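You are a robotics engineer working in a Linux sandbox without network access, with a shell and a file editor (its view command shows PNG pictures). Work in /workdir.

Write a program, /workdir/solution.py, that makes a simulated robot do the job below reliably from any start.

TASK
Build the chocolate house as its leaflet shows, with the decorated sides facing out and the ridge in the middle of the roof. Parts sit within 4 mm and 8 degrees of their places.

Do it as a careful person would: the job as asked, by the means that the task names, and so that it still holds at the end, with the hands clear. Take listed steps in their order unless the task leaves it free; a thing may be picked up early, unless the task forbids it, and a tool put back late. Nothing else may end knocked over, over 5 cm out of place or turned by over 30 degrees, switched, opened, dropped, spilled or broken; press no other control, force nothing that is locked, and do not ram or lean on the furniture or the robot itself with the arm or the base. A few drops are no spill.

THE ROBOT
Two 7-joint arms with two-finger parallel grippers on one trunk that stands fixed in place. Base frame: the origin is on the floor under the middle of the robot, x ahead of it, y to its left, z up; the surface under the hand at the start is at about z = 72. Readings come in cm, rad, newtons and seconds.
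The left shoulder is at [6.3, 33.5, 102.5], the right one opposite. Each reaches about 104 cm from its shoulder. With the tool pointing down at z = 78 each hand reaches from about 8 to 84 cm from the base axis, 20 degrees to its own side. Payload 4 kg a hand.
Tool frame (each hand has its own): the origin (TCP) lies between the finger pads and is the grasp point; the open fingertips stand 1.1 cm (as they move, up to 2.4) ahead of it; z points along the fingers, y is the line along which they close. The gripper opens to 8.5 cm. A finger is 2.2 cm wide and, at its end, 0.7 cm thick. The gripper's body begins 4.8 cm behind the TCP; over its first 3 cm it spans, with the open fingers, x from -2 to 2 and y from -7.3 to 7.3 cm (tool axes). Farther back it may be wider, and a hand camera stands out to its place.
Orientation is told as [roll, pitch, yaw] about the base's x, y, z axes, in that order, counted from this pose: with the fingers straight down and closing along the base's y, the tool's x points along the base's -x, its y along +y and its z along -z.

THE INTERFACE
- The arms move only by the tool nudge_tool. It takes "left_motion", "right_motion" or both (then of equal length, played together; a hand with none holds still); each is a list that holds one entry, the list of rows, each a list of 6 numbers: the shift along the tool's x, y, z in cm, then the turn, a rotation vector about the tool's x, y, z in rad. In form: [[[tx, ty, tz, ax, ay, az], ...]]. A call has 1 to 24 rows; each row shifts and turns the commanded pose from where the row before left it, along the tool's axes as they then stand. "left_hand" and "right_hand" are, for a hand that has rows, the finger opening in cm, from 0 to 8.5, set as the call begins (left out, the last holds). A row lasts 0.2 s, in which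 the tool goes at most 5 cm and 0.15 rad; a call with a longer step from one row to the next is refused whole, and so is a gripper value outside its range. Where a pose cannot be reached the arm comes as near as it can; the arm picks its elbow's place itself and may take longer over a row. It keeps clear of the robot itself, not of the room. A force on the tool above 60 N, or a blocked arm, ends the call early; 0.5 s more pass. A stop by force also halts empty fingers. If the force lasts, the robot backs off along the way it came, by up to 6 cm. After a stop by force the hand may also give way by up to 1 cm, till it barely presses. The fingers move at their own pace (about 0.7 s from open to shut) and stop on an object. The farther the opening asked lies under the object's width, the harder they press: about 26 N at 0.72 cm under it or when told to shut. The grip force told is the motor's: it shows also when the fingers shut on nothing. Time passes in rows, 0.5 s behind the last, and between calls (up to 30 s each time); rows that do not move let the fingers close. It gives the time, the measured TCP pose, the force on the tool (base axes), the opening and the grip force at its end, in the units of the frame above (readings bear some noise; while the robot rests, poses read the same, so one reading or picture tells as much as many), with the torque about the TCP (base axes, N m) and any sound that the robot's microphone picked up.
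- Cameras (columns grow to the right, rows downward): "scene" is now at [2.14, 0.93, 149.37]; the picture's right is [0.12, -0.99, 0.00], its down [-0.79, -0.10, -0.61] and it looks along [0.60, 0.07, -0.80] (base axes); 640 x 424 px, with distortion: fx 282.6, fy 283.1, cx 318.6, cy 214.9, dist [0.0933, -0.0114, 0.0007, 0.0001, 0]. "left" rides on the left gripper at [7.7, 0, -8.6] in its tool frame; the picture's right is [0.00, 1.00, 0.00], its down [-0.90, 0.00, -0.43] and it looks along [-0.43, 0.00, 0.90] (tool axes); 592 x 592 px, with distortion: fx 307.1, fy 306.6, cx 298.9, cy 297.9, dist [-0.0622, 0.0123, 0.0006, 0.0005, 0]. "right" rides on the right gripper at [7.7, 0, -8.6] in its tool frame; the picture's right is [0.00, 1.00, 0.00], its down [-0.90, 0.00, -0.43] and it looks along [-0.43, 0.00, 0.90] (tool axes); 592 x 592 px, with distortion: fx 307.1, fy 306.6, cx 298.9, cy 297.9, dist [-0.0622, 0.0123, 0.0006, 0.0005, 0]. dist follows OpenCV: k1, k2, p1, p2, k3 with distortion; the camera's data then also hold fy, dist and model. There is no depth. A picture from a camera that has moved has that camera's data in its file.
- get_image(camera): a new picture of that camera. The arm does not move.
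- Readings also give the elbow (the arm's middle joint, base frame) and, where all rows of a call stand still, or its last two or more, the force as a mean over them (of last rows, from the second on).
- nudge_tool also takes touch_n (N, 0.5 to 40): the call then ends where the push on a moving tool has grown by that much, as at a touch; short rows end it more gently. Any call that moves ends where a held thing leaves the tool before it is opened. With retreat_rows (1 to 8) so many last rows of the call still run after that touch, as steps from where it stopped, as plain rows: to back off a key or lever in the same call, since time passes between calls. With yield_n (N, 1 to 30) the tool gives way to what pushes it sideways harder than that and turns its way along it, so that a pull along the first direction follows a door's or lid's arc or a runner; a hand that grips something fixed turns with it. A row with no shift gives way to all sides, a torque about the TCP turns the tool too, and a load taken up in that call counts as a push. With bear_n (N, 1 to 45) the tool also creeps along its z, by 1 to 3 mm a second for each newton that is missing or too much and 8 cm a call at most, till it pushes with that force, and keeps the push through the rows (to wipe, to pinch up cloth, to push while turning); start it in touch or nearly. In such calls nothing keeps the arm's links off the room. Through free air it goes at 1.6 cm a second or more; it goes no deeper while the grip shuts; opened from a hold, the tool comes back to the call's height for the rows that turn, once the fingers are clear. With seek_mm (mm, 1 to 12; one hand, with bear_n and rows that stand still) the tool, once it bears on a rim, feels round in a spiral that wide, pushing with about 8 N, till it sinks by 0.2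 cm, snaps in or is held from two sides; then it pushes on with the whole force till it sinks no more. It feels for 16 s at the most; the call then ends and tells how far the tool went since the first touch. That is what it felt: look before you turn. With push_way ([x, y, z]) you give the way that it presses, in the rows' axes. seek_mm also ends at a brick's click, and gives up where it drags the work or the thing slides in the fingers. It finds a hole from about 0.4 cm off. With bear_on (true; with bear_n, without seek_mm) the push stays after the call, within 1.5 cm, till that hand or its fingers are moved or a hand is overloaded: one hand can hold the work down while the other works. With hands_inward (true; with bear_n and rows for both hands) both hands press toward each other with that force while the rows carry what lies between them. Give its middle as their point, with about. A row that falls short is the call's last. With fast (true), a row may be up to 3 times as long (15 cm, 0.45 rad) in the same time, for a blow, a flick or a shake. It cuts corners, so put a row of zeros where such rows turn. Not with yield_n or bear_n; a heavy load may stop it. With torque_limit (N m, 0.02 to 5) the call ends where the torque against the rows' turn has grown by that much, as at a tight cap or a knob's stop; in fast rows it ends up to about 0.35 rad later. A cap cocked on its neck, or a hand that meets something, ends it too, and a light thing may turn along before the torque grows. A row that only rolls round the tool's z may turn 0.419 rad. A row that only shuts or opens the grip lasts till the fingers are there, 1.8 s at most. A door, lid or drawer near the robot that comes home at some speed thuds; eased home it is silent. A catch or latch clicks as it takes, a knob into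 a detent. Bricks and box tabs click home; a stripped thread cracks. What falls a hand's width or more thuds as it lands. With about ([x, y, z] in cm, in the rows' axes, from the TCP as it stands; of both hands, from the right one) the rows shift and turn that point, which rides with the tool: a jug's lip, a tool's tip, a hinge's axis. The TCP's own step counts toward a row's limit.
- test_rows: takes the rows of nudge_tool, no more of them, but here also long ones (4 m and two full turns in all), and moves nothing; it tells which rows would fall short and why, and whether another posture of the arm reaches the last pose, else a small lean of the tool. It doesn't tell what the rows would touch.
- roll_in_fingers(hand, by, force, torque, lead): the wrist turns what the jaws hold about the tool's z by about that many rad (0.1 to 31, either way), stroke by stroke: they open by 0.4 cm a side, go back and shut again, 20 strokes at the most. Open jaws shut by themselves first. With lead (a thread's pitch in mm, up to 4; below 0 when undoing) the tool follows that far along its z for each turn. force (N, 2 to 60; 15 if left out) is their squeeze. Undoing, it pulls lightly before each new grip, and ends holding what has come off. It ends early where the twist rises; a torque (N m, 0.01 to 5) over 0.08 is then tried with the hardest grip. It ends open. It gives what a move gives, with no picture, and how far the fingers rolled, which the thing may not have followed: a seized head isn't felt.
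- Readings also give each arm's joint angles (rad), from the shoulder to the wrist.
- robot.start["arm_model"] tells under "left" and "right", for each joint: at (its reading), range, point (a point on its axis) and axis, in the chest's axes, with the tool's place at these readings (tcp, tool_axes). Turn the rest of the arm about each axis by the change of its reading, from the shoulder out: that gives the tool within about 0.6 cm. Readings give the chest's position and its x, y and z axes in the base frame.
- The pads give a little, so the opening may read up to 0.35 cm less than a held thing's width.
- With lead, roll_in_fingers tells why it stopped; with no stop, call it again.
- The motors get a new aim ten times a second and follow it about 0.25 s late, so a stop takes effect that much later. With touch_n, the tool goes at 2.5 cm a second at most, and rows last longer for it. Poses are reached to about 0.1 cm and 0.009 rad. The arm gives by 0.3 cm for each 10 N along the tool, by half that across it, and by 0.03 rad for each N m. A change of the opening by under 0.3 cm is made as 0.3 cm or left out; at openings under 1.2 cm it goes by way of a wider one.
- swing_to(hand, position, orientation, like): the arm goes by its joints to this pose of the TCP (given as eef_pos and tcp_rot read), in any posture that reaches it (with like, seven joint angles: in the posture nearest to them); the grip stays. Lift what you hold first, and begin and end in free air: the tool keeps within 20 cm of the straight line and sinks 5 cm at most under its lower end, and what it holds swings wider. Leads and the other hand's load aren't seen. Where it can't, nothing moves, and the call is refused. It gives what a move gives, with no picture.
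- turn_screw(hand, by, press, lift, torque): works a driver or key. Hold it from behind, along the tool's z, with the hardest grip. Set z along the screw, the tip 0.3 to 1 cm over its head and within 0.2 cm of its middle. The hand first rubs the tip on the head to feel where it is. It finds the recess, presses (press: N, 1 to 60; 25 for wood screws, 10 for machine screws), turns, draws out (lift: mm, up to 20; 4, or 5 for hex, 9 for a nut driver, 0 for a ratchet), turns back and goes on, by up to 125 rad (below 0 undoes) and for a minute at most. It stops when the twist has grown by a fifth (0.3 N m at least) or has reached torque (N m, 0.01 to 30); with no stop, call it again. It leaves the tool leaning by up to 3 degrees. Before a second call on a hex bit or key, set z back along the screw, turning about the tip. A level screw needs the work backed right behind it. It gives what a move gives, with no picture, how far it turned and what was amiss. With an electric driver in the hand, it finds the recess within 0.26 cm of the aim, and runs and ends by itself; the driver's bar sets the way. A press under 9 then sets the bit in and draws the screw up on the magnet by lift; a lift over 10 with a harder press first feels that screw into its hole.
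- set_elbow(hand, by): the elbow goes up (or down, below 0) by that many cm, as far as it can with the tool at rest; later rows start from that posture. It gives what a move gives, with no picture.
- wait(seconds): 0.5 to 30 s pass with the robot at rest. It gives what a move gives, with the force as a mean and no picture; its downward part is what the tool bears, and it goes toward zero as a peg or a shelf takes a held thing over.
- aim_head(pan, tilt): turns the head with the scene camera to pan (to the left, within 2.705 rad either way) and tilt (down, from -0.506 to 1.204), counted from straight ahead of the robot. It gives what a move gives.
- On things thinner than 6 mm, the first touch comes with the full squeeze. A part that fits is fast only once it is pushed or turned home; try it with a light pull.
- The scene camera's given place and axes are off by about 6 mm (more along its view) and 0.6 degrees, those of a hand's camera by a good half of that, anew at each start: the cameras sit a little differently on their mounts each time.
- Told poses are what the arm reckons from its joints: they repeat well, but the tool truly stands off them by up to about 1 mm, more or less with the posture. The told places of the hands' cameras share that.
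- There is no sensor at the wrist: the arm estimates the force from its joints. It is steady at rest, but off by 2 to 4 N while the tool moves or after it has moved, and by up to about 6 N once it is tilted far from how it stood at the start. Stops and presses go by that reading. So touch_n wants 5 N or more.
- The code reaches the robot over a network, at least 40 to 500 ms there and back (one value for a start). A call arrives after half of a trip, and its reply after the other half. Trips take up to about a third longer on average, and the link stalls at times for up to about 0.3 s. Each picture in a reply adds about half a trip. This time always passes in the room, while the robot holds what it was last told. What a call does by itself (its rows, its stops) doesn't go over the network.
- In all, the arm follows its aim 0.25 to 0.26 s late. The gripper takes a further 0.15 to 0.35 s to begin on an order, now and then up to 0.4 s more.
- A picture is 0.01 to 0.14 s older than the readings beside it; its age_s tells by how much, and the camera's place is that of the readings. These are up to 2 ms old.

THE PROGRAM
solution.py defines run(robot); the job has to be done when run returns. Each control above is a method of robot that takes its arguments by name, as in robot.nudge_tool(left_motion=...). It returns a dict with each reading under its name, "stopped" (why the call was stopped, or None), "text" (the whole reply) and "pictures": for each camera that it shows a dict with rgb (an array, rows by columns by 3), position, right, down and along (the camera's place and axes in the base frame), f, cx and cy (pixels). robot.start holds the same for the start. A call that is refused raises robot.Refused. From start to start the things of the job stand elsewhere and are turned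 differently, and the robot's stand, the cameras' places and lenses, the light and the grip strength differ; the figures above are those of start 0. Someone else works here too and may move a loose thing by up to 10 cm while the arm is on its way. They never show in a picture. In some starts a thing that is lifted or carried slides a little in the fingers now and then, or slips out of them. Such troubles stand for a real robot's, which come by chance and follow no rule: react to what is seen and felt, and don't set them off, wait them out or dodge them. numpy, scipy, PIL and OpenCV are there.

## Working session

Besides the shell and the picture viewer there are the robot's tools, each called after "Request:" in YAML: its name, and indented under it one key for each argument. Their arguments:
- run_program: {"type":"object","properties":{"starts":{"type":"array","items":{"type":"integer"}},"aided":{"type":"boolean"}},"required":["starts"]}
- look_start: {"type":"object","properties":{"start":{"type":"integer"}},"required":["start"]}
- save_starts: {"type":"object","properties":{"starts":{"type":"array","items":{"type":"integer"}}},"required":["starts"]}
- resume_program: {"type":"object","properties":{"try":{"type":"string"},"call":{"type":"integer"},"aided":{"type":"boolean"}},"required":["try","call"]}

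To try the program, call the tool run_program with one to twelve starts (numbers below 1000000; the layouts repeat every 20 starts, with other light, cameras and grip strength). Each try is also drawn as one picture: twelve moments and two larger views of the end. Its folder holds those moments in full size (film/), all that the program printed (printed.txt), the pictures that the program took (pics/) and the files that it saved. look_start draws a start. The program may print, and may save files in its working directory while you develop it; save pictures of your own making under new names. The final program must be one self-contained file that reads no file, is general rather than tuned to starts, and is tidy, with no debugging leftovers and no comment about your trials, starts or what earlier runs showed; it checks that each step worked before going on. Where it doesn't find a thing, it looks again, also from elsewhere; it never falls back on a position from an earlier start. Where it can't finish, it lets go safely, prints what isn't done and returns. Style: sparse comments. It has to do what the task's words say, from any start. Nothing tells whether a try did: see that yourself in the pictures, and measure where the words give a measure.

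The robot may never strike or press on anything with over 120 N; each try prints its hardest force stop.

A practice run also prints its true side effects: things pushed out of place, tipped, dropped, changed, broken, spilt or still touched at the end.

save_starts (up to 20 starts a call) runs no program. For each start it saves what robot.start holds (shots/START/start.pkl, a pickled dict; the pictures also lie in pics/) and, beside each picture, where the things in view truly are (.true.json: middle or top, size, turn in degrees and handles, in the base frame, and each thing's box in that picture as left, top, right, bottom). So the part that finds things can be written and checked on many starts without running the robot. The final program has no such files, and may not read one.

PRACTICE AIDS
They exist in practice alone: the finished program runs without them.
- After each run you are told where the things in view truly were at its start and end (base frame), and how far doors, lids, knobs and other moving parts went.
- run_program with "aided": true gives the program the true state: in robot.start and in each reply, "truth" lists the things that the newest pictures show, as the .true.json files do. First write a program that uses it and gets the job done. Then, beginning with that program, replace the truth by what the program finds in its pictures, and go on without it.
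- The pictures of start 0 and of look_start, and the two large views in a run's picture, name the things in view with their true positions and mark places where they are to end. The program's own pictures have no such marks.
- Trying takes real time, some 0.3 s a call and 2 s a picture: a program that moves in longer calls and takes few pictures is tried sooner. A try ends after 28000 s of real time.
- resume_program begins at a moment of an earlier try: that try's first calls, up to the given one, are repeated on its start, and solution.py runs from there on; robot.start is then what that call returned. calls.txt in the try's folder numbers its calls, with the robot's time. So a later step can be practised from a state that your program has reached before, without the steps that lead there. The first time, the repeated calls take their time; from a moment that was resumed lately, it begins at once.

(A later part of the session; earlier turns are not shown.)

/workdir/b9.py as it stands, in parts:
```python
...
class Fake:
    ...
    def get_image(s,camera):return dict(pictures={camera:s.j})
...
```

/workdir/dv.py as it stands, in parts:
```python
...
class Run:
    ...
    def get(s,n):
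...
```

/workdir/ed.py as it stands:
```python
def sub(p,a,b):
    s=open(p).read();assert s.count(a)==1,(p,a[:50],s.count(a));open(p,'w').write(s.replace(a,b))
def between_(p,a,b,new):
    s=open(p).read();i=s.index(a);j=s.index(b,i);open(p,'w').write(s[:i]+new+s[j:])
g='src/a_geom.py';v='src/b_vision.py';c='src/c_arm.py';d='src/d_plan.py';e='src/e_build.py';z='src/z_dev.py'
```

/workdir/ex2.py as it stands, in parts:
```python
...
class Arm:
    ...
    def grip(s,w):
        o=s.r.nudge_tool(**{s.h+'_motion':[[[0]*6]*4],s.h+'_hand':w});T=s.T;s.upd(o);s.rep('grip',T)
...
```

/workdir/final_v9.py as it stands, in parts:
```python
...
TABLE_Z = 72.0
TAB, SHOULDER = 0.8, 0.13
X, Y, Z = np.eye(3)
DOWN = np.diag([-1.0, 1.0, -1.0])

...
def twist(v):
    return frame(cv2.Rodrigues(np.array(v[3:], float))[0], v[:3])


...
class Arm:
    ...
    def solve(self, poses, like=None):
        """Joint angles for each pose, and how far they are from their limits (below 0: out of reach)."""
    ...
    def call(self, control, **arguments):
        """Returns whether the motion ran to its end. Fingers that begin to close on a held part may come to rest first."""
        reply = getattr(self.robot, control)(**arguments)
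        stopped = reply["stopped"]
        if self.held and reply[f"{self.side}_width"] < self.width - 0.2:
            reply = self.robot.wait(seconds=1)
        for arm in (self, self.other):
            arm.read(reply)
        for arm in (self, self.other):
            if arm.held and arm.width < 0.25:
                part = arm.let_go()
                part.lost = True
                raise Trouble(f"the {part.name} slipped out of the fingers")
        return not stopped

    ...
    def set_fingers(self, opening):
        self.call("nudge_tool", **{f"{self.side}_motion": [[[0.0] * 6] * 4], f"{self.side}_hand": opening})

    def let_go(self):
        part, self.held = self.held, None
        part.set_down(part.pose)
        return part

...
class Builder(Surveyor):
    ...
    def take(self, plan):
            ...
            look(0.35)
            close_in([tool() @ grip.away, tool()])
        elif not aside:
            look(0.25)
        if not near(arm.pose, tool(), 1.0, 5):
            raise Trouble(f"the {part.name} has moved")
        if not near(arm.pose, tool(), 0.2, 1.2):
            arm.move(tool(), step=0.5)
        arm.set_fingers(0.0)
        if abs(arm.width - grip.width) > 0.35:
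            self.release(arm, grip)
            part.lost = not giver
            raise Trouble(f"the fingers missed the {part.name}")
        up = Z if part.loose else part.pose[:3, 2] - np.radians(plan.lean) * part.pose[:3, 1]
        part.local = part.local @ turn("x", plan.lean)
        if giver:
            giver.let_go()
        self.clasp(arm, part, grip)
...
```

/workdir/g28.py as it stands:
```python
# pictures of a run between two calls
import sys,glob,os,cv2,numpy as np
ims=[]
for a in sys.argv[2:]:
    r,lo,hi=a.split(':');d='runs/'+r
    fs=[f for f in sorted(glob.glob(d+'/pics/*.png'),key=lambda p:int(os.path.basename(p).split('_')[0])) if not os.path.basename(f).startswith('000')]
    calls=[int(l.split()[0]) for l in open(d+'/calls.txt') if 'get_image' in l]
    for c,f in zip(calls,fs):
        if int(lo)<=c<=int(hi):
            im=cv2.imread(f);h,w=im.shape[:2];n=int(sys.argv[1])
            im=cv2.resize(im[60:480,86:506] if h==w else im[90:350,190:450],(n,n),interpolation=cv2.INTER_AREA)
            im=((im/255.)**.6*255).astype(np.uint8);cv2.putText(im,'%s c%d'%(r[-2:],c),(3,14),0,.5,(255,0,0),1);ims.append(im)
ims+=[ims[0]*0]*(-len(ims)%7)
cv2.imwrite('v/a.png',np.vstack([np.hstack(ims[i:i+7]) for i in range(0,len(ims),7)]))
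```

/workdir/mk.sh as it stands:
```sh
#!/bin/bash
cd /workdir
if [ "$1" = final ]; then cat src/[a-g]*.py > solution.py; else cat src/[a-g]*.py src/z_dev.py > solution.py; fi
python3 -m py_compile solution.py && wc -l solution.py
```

View /workdir/v/a.png

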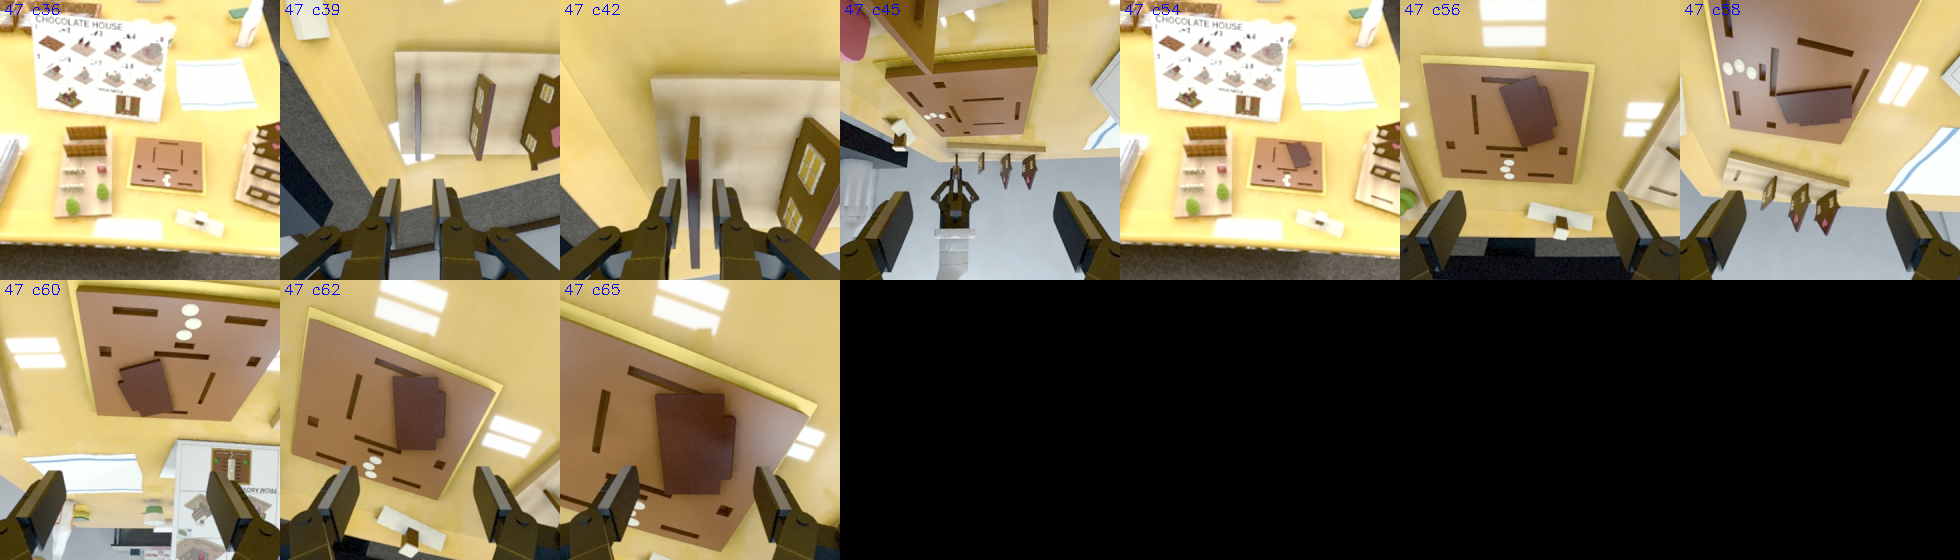

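View /workdir/runs/040_start1347/film.png

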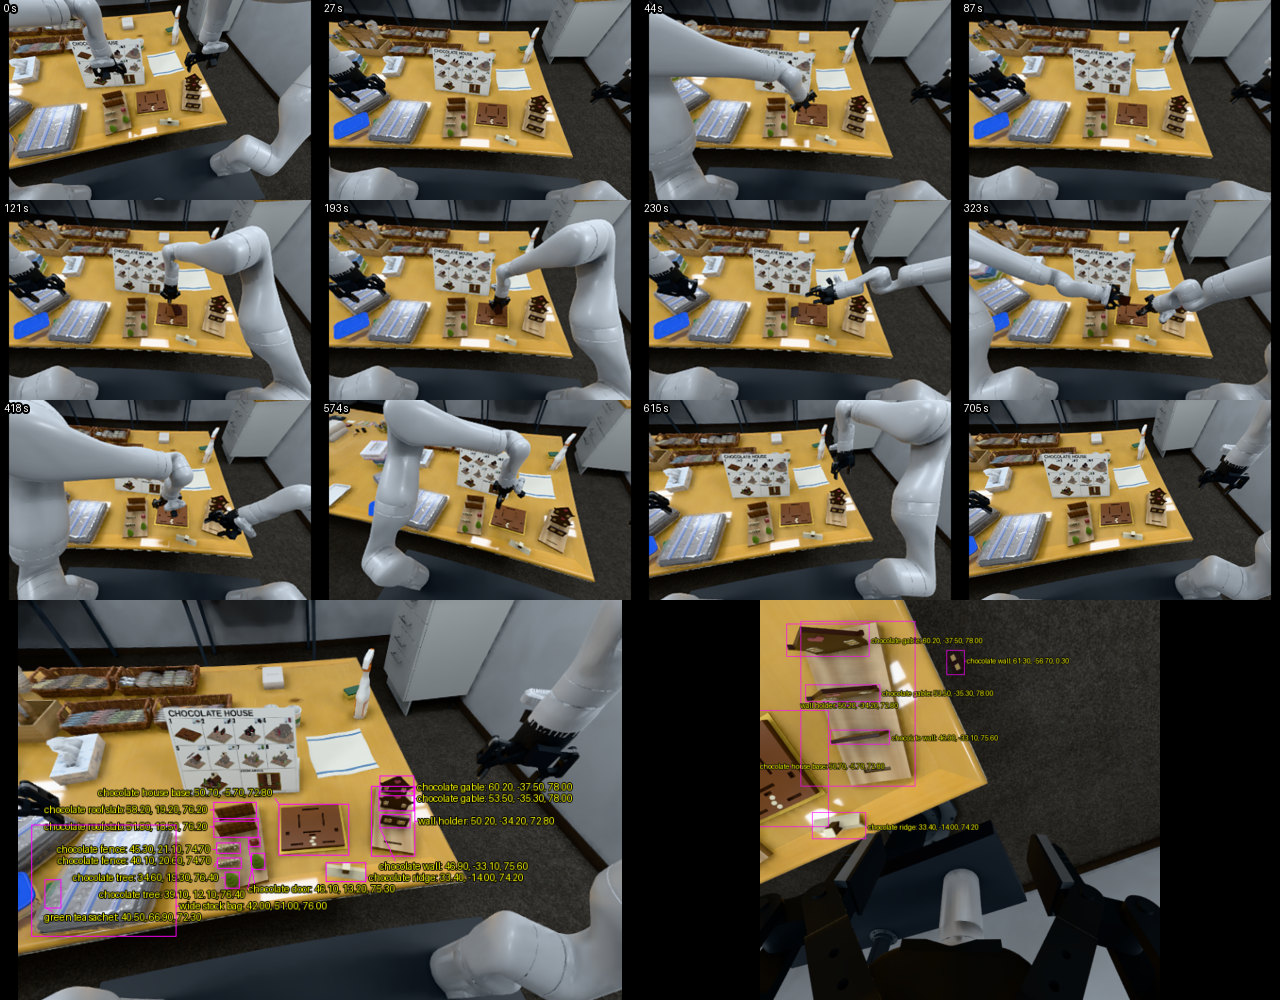

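```bash
cd /workdir && sed -n 62,150p runs/040_start1347/calls.txt | sed 's/ s nudge_tool/./; s/ s get_image/p/' | tr '\n' ';'; python3 g28.py 280 040_start1347:66:135
```

```text
62 182.4p;63 183.9.;64 186.3.;65 186.5p;66 189.2.;67 191.4.;68 192.8.;69 194.0 s aim_head;70 194.2p;71 196.7.;72 200.1.;73 203.6.;74 203.8p;75 204.2p;76 206.0.;77 208.5.;78 208.8p;79 209.1p;80 212.3.;81 214.5.;82 216.4.;83 218.3.;84 219.9.;85 221.9.;86 223.7 s wait;87 225.1.;88 230.4.;89 231.4.;90 236.8.;91 238.0 s aim_head;92 238.2p;93 251.1.;94 251.3p;95 259.5.;96 259.7p;97 270.5.;98 273.9.;99 274.1p;100 290.0.;101 290.2p;102 291.8.;103 294.4.;104 294.6p;105 297.3.;106 299.3.;107 300.7.;108 305.2.;109 305.4p;110 312.2.;111 312.5p;112 316.0.;113 320.8.;114 322.6.;115 324.6.;116 329.0.;117 332.3.;118 332.5p;119 332.8p;120 335.7.;121 337.5.;122 337.7p;123 338.1p;124 342.6.;125 345.6.;126 347.4.;127 353.0.;128 355.0.;129 356.0.;130 361.2.;131 362.5 s aim_head;132 362.7p;133 364.6 s aim_head;134 364.9p;135 376.7.;136 377.0p;137 384.0.;138 384.4p;139 393.4.;140 396.4 s swing_to;141 396.6p;142 417.6.;143 417.8p;144 436.8.;145 437.1p;146 453.1.;147 458.4.;148 459.5.;149 465.1.;150 466.7.;
```

View /workdir/v/a.png

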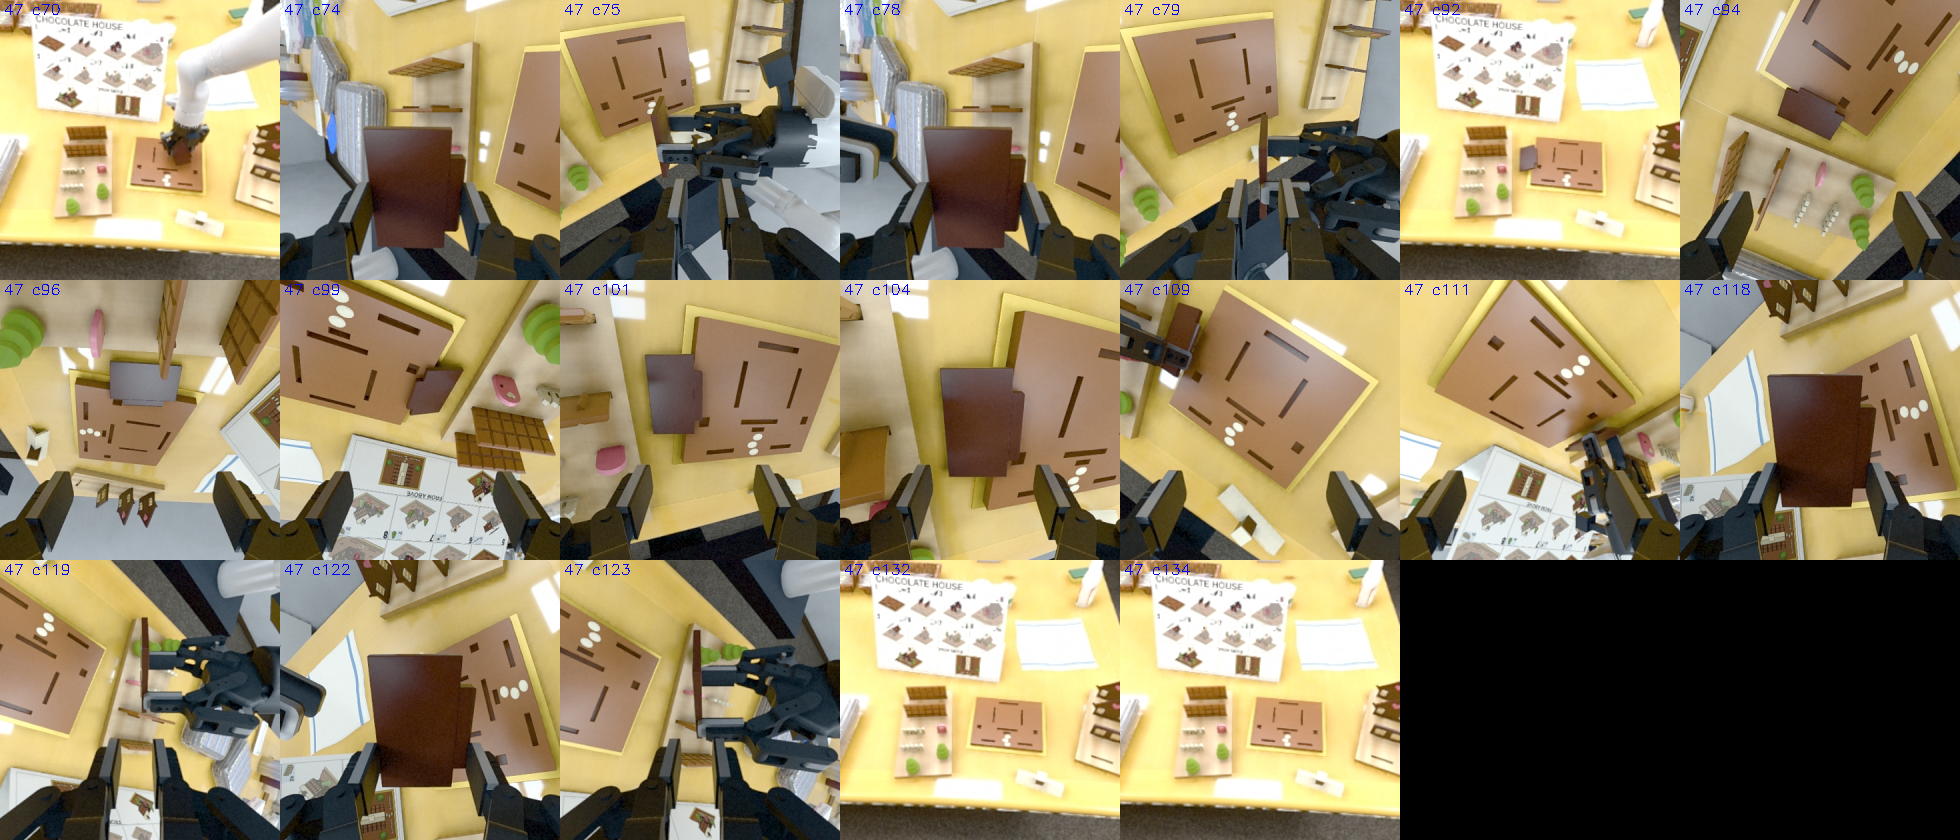

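```bash
cd /workdir && cat > solution.py <<'E'
def run(robot):
    o=robot.start;print(o['text'][:900])
    for k in range(3):
        o=robot.wait(seconds=.5);print([(o[h+'_width'],o[h+'_grip_force'],o[h+'_ft_force']) for h in('left','right')])
    for c in('left','right','scene'):
        print([(x['centre'],x['tilt']) for x in robot.get_image(camera=c)['truth'] if x['name'].endswith('wall')])
E
```

```text
(no output)
```

Request:
resume_program:
  try: "040_start1347"
  call: 126
  aided: true

```text
start 1347: the program ran to its end; ended at 352 s after 6 calls; force stops 0; side effects: house wall is still touched; picture: runs/041_start1347/film.png
truly, at the start (base frame, cm): chocolate house base middle [50.7, -5.7, 72.8], turned -93.0 degrees; chocolate gable middle [60.2, -37.5, 78.0], turned -109.0 degrees; chocolate gable middle [53.5, -35.3, 78.0], turned -109.0 degrees; chocolate wall middle [46.9, -33.1, 75.6], turned -109.0 degrees; chocolate wall middle [40.3, -30.8, 75.6], turned -109.0 degrees; chocolate door middle [46.1, 13.2, 75.3], turned -84.0 degrees; chocolate tree middle [39.1, 12.1, 76.4], turned -84.0 degrees; chocolate tree middle [34.6, 19.3, 76.4], turned -84.0 degrees; chocolate fence middle [45.3, 21.1, 74.7], turned -84.0 degrees; chocolate fence middle [40.1, 20.6, 74.7], turned -84.0 degrees; chocolate roof slab middle [58.2, 19.2, 76.2], turned -84.0 degrees; chocolate roof slab middle [51.8, 18.5, 76.2], turned -84.0 degrees; chocolate ridge middle [33.4, -14.0, 74.2], turned -16.0 degrees; roof holder middle [47.0, 18.1, 72.8], turned -84.0 degrees; chocolate house leaflet middle [78.5, 16.8, 85.3], turned -96.0 degrees; wall holder middle [50.2, -34.2, 72.8], turned -109.0 degrees
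truly, at the end (base frame, cm): chocolate house base middle [50.7, -5.7, 72.8], turned -93.0 degrees; chocolate gable middle [60.2, -37.5, 78.0], turned -109.0 degrees; chocolate gable middle [53.5, -35.3, 78.0], turned -109.0 degrees; chocolate wall middle [46.9, -33.1, 75.6], turned -109.0 degrees; chocolate wall middle [48.0, -0.3, 90.7], turned 57.0 degrees; chocolate door middle [46.1, 13.2, 75.3], turned -84.0 degrees; chocolate tree middle [39.1, 12.1, 76.4], turned -84.0 degrees; chocolate tree middle [34.6, 19.3, 76.4], turned -84.0 degrees; chocolate fence middle [45.3, 21.1, 74.7], turned -84.0 degrees; chocolate fence middle [40.1, 20.6, 74.7], turned -84.0 degrees; chocolate roof slab middle [58.2, 19.2, 76.2], turned -84.0 degrees; chocolate roof slab middle [51.8, 18.5, 76.2], turned -84.0 degrees; chocolate ridge middle [33.4, -14.0, 74.2], turned -16.0 degrees; roof holder middle [47.0, 18.1, 72.8], turned -84.0 degrees; chocolate house leaflet middle [78.5, 16.8, 85.3], turned -96.0 degrees; wall holder middle [50.2, -34.2, 72.8], turned -109.0 degrees
time: 347.4
left_eef_pos: [48.55, 10.77, 91.64]
left_tcp_rot: [-0.705, 0.475, 0.958]
left_ft_force: [2.5, 2.2, 0.9]
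left_ft_torque: [-0.03, 0.05, -0.52]
left_width: 0.0
left_grip_force: 20.9
left_joint angles: [-0.709, 0.78, -1.138, 2.199, 0.654, 0.03, 1.264]
left_elbow: [27.6, 52.69, 132.8]
right_eef_pos: [50.19, -2.62, 94.2]
right_tcp_rot: [0.731, 0.12, 0.553]
right_ft_force: [-1.0, 2.3, 1.1]
right_ft_torque: [-0.42, -0.22, 0.08]
right_width: 0.61
right_grip_force: 27.7
right_joint angles: [0.129, 0.843, -0.227, 1.197, -0.513, 1.44, -2.789]
right_elbow: [37.12, -29.5, 130.59]
left joints allow a turn about the tool's z of: [2.618, -6.283]
chest position: [-0.0, -0.01, 102.48]
chest axes: [[1.0, 0.0, 0.0], [0.0, 1.0, 0.0], [0.0, 0.0, 1.0]]
head pan, tilt: [0.049, 0.922]
[(0.0, 20.5, [2.2, 2.5, 1.2]), (0.61, 27.5, [-1.2, 2.1, 1.2])]
[(0.0, 21.0, [2.1, 2.5, 1.2]), (0.61, 27.7, [-1.2, 2.3, 0.9])]
[(0.0, 21.4, [2.1, 2.5, 1.2]), (0.61, 27.7, [-1.2, 2.4, 0.9])]
[([46.9, -33.1, 75.6], 0), ([48.0, -0.3, 90.7], 56)]
[([46.9, -33.1, 75.6], 0), ([48.0, -0.3, 90.7], 56)]
[([46.9, -33.1, 75.6], 0), ([48.0, -0.3, 90.7], 56)]
```

```bash
cd /workdir && cat > solution.py <<'E'
def run(robot):
    o=robot.start;print([(o[h+'_eef_pos'],o[h+'_width'],o[h+'_grip_force'],o[h+'_ft_force']) for h in('left','right')],o['stopped'],[l for l in o['text'].split('\n') if 'sound' in l or 'heard' in l])
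    for c in('left','right','scene'):
        print([(x['centre'],x['tilt']) for x in robot.get_image(camera=c)['truth'] if x['name'].endswith('wall')])
E
```

```text
(no output)
```

Request:
resume_program:
  try: "040_start1347"
  call: 84
  aided: true

```text
start 1347: the program ran to its end; ended at 221 s after 3 calls; force stops 0; side effects: house wall is still touched; picture: runs/042_start1347/film.png
truly, at the start (base frame, cm): chocolate house base middle [50.7, -5.7, 72.8], turned -93.0 degrees; chocolate gable middle [60.2, -37.5, 78.0], turned -109.0 degrees; chocolate gable middle [53.5, -35.3, 78.0], turned -109.0 degrees; chocolate wall middle [46.9, -33.1, 75.6], turned -109.0 degrees; chocolate wall middle [40.3, -30.8, 75.6], turned -109.0 degrees; chocolate door middle [46.1, 13.2, 75.3], turned -84.0 degrees; chocolate tree middle [39.1, 12.1, 76.4], turned -84.0 degrees; chocolate tree middle [34.6, 19.3, 76.4], turned -84.0 degrees; chocolate fence middle [45.3, 21.1, 74.7], turned -84.0 degrees; chocolate fence middle [40.1, 20.6, 74.7], turned -84.0 degrees; chocolate roof slab middle [58.2, 19.2, 76.2], turned -84.0 degrees; chocolate roof slab middle [51.8, 18.5, 76.2], turned -84.0 degrees; chocolate ridge middle [33.4, -14.0, 74.2], turned -16.0 degrees; roof holder middle [47.0, 18.1, 72.8], turned -84.0 degrees; chocolate house leaflet middle [78.5, 16.8, 85.3], turned -96.0 degrees; wall holder middle [50.2, -34.2, 72.8], turned -109.0 degrees
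truly, at the end (base frame, cm): chocolate house base middle [50.7, -5.7, 72.8], turned -93.0 degrees; chocolate gable middle [60.2, -37.5, 78.0], turned -109.0 degrees; chocolate gable middle [53.5, -35.3, 78.0], turned -109.0 degrees; chocolate wall middle [46.9, -33.1, 75.6], turned -109.0 degrees; chocolate wall middle [51.1, 1.8, 91.0], turned 175.0 degrees; chocolate door middle [46.1, 13.2, 75.3], turned -84.0 degrees; chocolate tree middle [39.1, 12.1, 76.4], turned -84.0 degrees; chocolate tree middle [34.6, 19.3, 76.4], turned -84.0 degrees; chocolate fence middle [45.3, 21.1, 74.7], turned -84.0 degrees; chocolate fence middle [40.1, 20.6, 74.7], turned -84.0 degrees; chocolate roof slab middle [58.2, 19.2, 76.2], turned -84.0 degrees; chocolate roof slab middle [51.8, 18.5, 76.2], turned -84.0 degrees; chocolate ridge middle [33.4, -14.0, 74.2], turned -16.0 degrees; roof holder middle [47.0, 18.1, 72.8], turned -84.0 degrees; chocolate house leaflet middle [78.5, 16.8, 85.3], turned -96.0 degrees; wall holder middle [50.2, -34.2, 72.8], turned -109.0 degrees
[([54.16, 3.56, 94.01], 0.61, 27.3, [0.5, 1.2, 0.3]), ([47.21, -4.18, 94.12], 7.1, 0.1, [-0.4, 3.5, 3.0])] None []
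[([46.9, -33.1, 75.6], 0), ([51.1, 1.8, 91.0], 38)]
[([46.9, -33.1, 75.6], 0), ([51.1, 1.8, 91.0], 37)]
[([46.9, -33.1, 75.6], 0), ([51.1, 1.8, 91.0], 37)]
```

Request:
resume_program:
  try: "040_start1347"
  call: 85
  aided: true

```text
start 1347: the program ran to its end; ended at 223 s after 3 calls; force stops 0; side effects: house wall is still touched; picture: runs/043_start1347/film.png
truly, at the start (base frame, cm): chocolate house base middle [50.7, -5.7, 72.8], turned -93.0 degrees; chocolate gable middle [60.2, -37.5, 78.0], turned -109.0 degrees; chocolate gable middle [53.5, -35.3, 78.0], turned -109.0 degrees; chocolate wall middle [46.9, -33.1, 75.6], turned -109.0 degrees; chocolate wall middle [40.3, -30.8, 75.6], turned -109.0 degrees; chocolate door middle [46.1, 13.2, 75.3], turned -84.0 degrees; chocolate tree middle [39.1, 12.1, 76.4], turned -84.0 degrees; chocolate tree middle [34.6, 19.3, 76.4], turned -84.0 degrees; chocolate fence middle [45.3, 21.1, 74.7], turned -84.0 degrees; chocolate fence middle [40.1, 20.6, 74.7], turned -84.0 degrees; chocolate roof slab middle [58.2, 19.2, 76.2], turned -84.0 degrees; chocolate roof slab middle [51.8, 18.5, 76.2], turned -84.0 degrees; chocolate ridge middle [33.4, -14.0, 74.2], turned -16.0 degrees; roof holder middle [47.0, 18.1, 72.8], turned -84.0 degrees; chocolate house leaflet middle [78.5, 16.8, 85.3], turned -96.0 degrees; wall holder middle [50.2, -34.2, 72.8], turned -109.0 degrees
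truly, at the end (base frame, cm): chocolate house base middle [50.7, -5.7, 72.8], turned -93.0 degrees; chocolate gable middle [60.2, -37.5, 78.0], turned -109.0 degrees; chocolate gable middle [53.5, -35.3, 78.0], turned -109.0 degrees; chocolate wall middle [46.9, -33.1, 75.6], turned -109.0 degrees; chocolate wall middle [53.2, 2.3, 79.8], turned 176.0 degrees; chocolate door middle [46.1, 13.2, 75.3], turned -84.0 degrees; chocolate tree middle [39.1, 12.1, 76.4], turned -84.0 degrees; chocolate tree middle [34.6, 19.3, 76.4], turned -84.0 degrees; chocolate fence middle [45.3, 21.1, 74.7], turned -84.0 degrees; chocolate fence middle [40.1, 20.6, 74.7], turned -84.0 degrees; chocolate roof slab middle [58.2, 19.2, 76.2], turned -84.0 degrees; chocolate roof slab middle [51.8, 18.5, 76.2], turned -84.0 degrees; chocolate ridge middle [33.4, -14.0, 74.2], turned -16.0 degrees; roof holder middle [47.0, 18.1, 72.8], turned -84.0 degrees; chocolate house leaflet middle [78.5, 16.8, 85.3], turned -96.0 degrees; wall holder middle [50.2, -34.2, 72.8], turned -109.0 degrees
[([56.47, 2.1, 83.1], 0.61, 27.3, [-1.5, -1.0, 0.7]), ([47.25, -4.21, 94.11], 7.1, 0.1, [-0.2, 4.0, 2.8])] None []
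[([46.9, -33.1, 75.6], 0), ([53.2, 2.3, 79.8], 0)]
[([46.9, -33.1, 75.6], 0), ([53.2, 2.3, 79.8], 0)]
[([46.9, -33.1, 75.6], 0), ([53.2, 2.3, 79.8], 0)]
```

Request:
resume_program:
  try: "040_start1347"
  call: 86
  aided: true

```text
start 1347: the program ran to its end; ended at 225 s after 3 calls; force stops 0; side effects: house wall is still touched; picture: runs/044_start1347/film.png
truly, at the start (base frame, cm): chocolate house base middle [50.7, -5.7, 72.8], turned -93.0 degrees; chocolate gable middle [60.2, -37.5, 78.0], turned -109.0 degrees; chocolate gable middle [53.5, -35.3, 78.0], turned -109.0 degrees; chocolate wall middle [46.9, -33.1, 75.6], turned -109.0 degrees; chocolate wall middle [40.3, -30.8, 75.6], turned -109.0 degrees; chocolate door middle [46.1, 13.2, 75.3], turned -84.0 degrees; chocolate tree middle [39.1, 12.1, 76.4], turned -84.0 degrees; chocolate tree middle [34.6, 19.3, 76.4], turned -84.0 degrees; chocolate fence middle [45.3, 21.1, 74.7], turned -84.0 degrees; chocolate fence middle [40.1, 20.6, 74.7], turned -84.0 degrees; chocolate roof slab middle [58.2, 19.2, 76.2], turned -84.0 degrees; chocolate roof slab middle [51.8, 18.5, 76.2], turned -84.0 degrees; chocolate ridge middle [33.4, -14.0, 74.2], turned -16.0 degrees; roof holder middle [47.0, 18.1, 72.8], turned -84.0 degrees; chocolate house leaflet middle [78.5, 16.8, 85.3], turned -96.0 degrees; wall holder middle [50.2, -34.2, 72.8], turned -109.0 degrees
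truly, at the end (base frame, cm): chocolate house base middle [50.7, -5.7, 72.8], turned -93.0 degrees; chocolate gable middle [60.2, -37.5, 78.0], turned -109.0 degrees; chocolate gable middle [53.5, -35.3, 78.0], turned -109.0 degrees; chocolate wall middle [46.9, -33.1, 75.6], turned -109.0 degrees; chocolate wall middle [53.2, 2.3, 79.8], turned 176.0 degrees; chocolate door middle [46.1, 13.2, 75.3], turned -84.0 degrees; chocolate tree middle [39.1, 12.1, 76.4], turned -84.0 degrees; chocolate tree middle [34.6, 19.3, 76.4], turned -84.0 degrees; chocolate fence middle [45.3, 21.1, 74.7], turned -84.0 degrees; chocolate fence middle [40.1, 20.6, 74.7], turned -84.0 degrees; chocolate roof slab middle [58.2, 19.2, 76.2], turned -84.0 degrees; chocolate roof slab middle [51.8, 18.5, 76.2], turned -84.0 degrees; chocolate ridge middle [33.4, -14.0, 74.2], turned -16.0 degrees; roof holder middle [47.0, 18.1, 72.8], turned -84.0 degrees; chocolate house leaflet middle [78.5, 16.8, 85.3], turned -96.0 degrees; wall holder middle [50.2, -34.2, 72.8], turned -109.0 degrees
[([56.47, 2.11, 83.12], 0.61, 27.4, [-1.5, -0.9, 0.7]), ([47.23, -4.21, 94.09], 7.1, 0.1, [-0.3, 4.0, 2.7])] None []
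[([46.9, -33.1, 75.6], 0), ([53.2, 2.3, 79.8], 0)]
[([46.9, -33.1, 75.6], 0), ([53.2, 2.3, 79.8], 0)]
[([46.9, -33.1, 75.6], 0), ([53.2, 2.3, 79.8], 0)]
```

```bash
cd /workdir && export OMP_NUM_THREADS=1 && cp final_v9.py solution.py && cat > e1.py <<'E'
from ed import *
sub(g,"TAB, SHOULDER = 0.8, 0.13\n","TAB, SHOULDER = 0.8, 0.13\nEMPTY = 0.25  # fingers closer than this hold nothing\n")
sub(c,"arm.width < 0.25:","arm.width < EMPTY:")
sub(c,'''    def let_go(self):''','''    def shut(self):
        """Shuts the fingers. What they take may come out of the other hand's grip; that is no slip."""
        held, self.other.held = self.other.held, None
        self.set_fingers(0.0)
        self.other.held = held

    def let_go(self):''')
sub(e,'''        arm.set_fingers(0.0)
        if abs(arm.width - grip.width) > 0.35:''','''        arm.shut()
        if abs(arm.width - grip.width) > 0.35 and not (giver and giver.width < EMPTY < arm.width):''')
E
python3 e1.py; grep -l "meet" runs/03*/log.txt; cat > g55.py <<'E'
# hand-over outcomes with a stand-in robot: (taker width, giver width) once the taker shuts
from dv import *
import re,sys
d=sys.argv[1];n=int(next(re.search(r'TAKE#(\d+)',l)[1] for l in open(f'runs/{d}/log.txt') if 'TAKE#' in l and 'meet' in l));run=Run(d)
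for tw,gw in(('ok',None),('ok',0.),(1.5,0.),(0.,None),(0.,0.)):
    k=run.get(n);b,plan=k['b'],k['plan'];arm=plan.arm;giver=arm.other;S={a.side:[a.pose,a.width,a.joints] for a in b.arms};W=plan.grip.width
    class R:
        def rep(s):return dict(stopped=None,**{f'{h}_{key}':v for h,(T,w,q) in S.items() for key,v in(('tcp_rot',Rot.from_matrix(T[:3,:3]@DOWN).as_euler('xyz')),('eef_pos',T[:3,3]),('width',w),('joint angles',q))})
        def wait(s,**k):return s.rep()
        def nudge_tool(s,**k):
            for a in b.arms:
                h=a.side
                for r in k.get(h+'_motion',[[]])[0]:S[h][0]=S[h][0]@twist(r);S[h][2]=a.solve(S[h][0],S[h][2])[0][0]
                if k.get(h+'_hand')==0:
                    S[h][1]=W if tw=='ok' else tw and W+tw
                    if gw is not None:S[giver.side][1]=gw
                elif h+'_hand' in k:S[h][1]=k[h+'_hand']
            return s.rep()
    for a in b.arms:a.robot=R();a.picture=lambda:None
    b.check_hold=lambda *a:0
    try:b.take(plan);out='taken'
    except Trouble as e:out=e
    print(tw,gw,'->',out,'| taker holds',bool(arm.held),round(arm.width,1),'giver holds',bool(giver.held),round(giver.width,1),'lost',plan.part.lost)
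E
python3 g55.py $(grep -l "meet" runs/03*/log.txt | tail -1 | cut -d/ -f2)
```

```text
runs/030_start69/log.txt
runs/030_start72/log.txt
ok None -> taken | taker holds True 0.6 giver holds False 7.1 lost False
ok 0.0 -> taken | taker holds True 0.6 giver holds False 7.1 lost False
1.5 0.0 -> taken | taker holds True 2.1 giver holds False 7.1 lost False
0.0 None -> the fingers missed the wall | taker holds False 2.0 giver holds True 5.6 lost False
0.0 0.0 -> the wall slipped out of the fingers | taker holds False 2.0 giver holds False 0.0 lost True
```

```bash
cd /workdir && ./mk.sh final; cp solution.py final_v10.py; rm -rf src_v10; cp -r src src_v10; python3 -m pyflakes solution.py 2>/dev/null
```

```text
2036 solution.py
```

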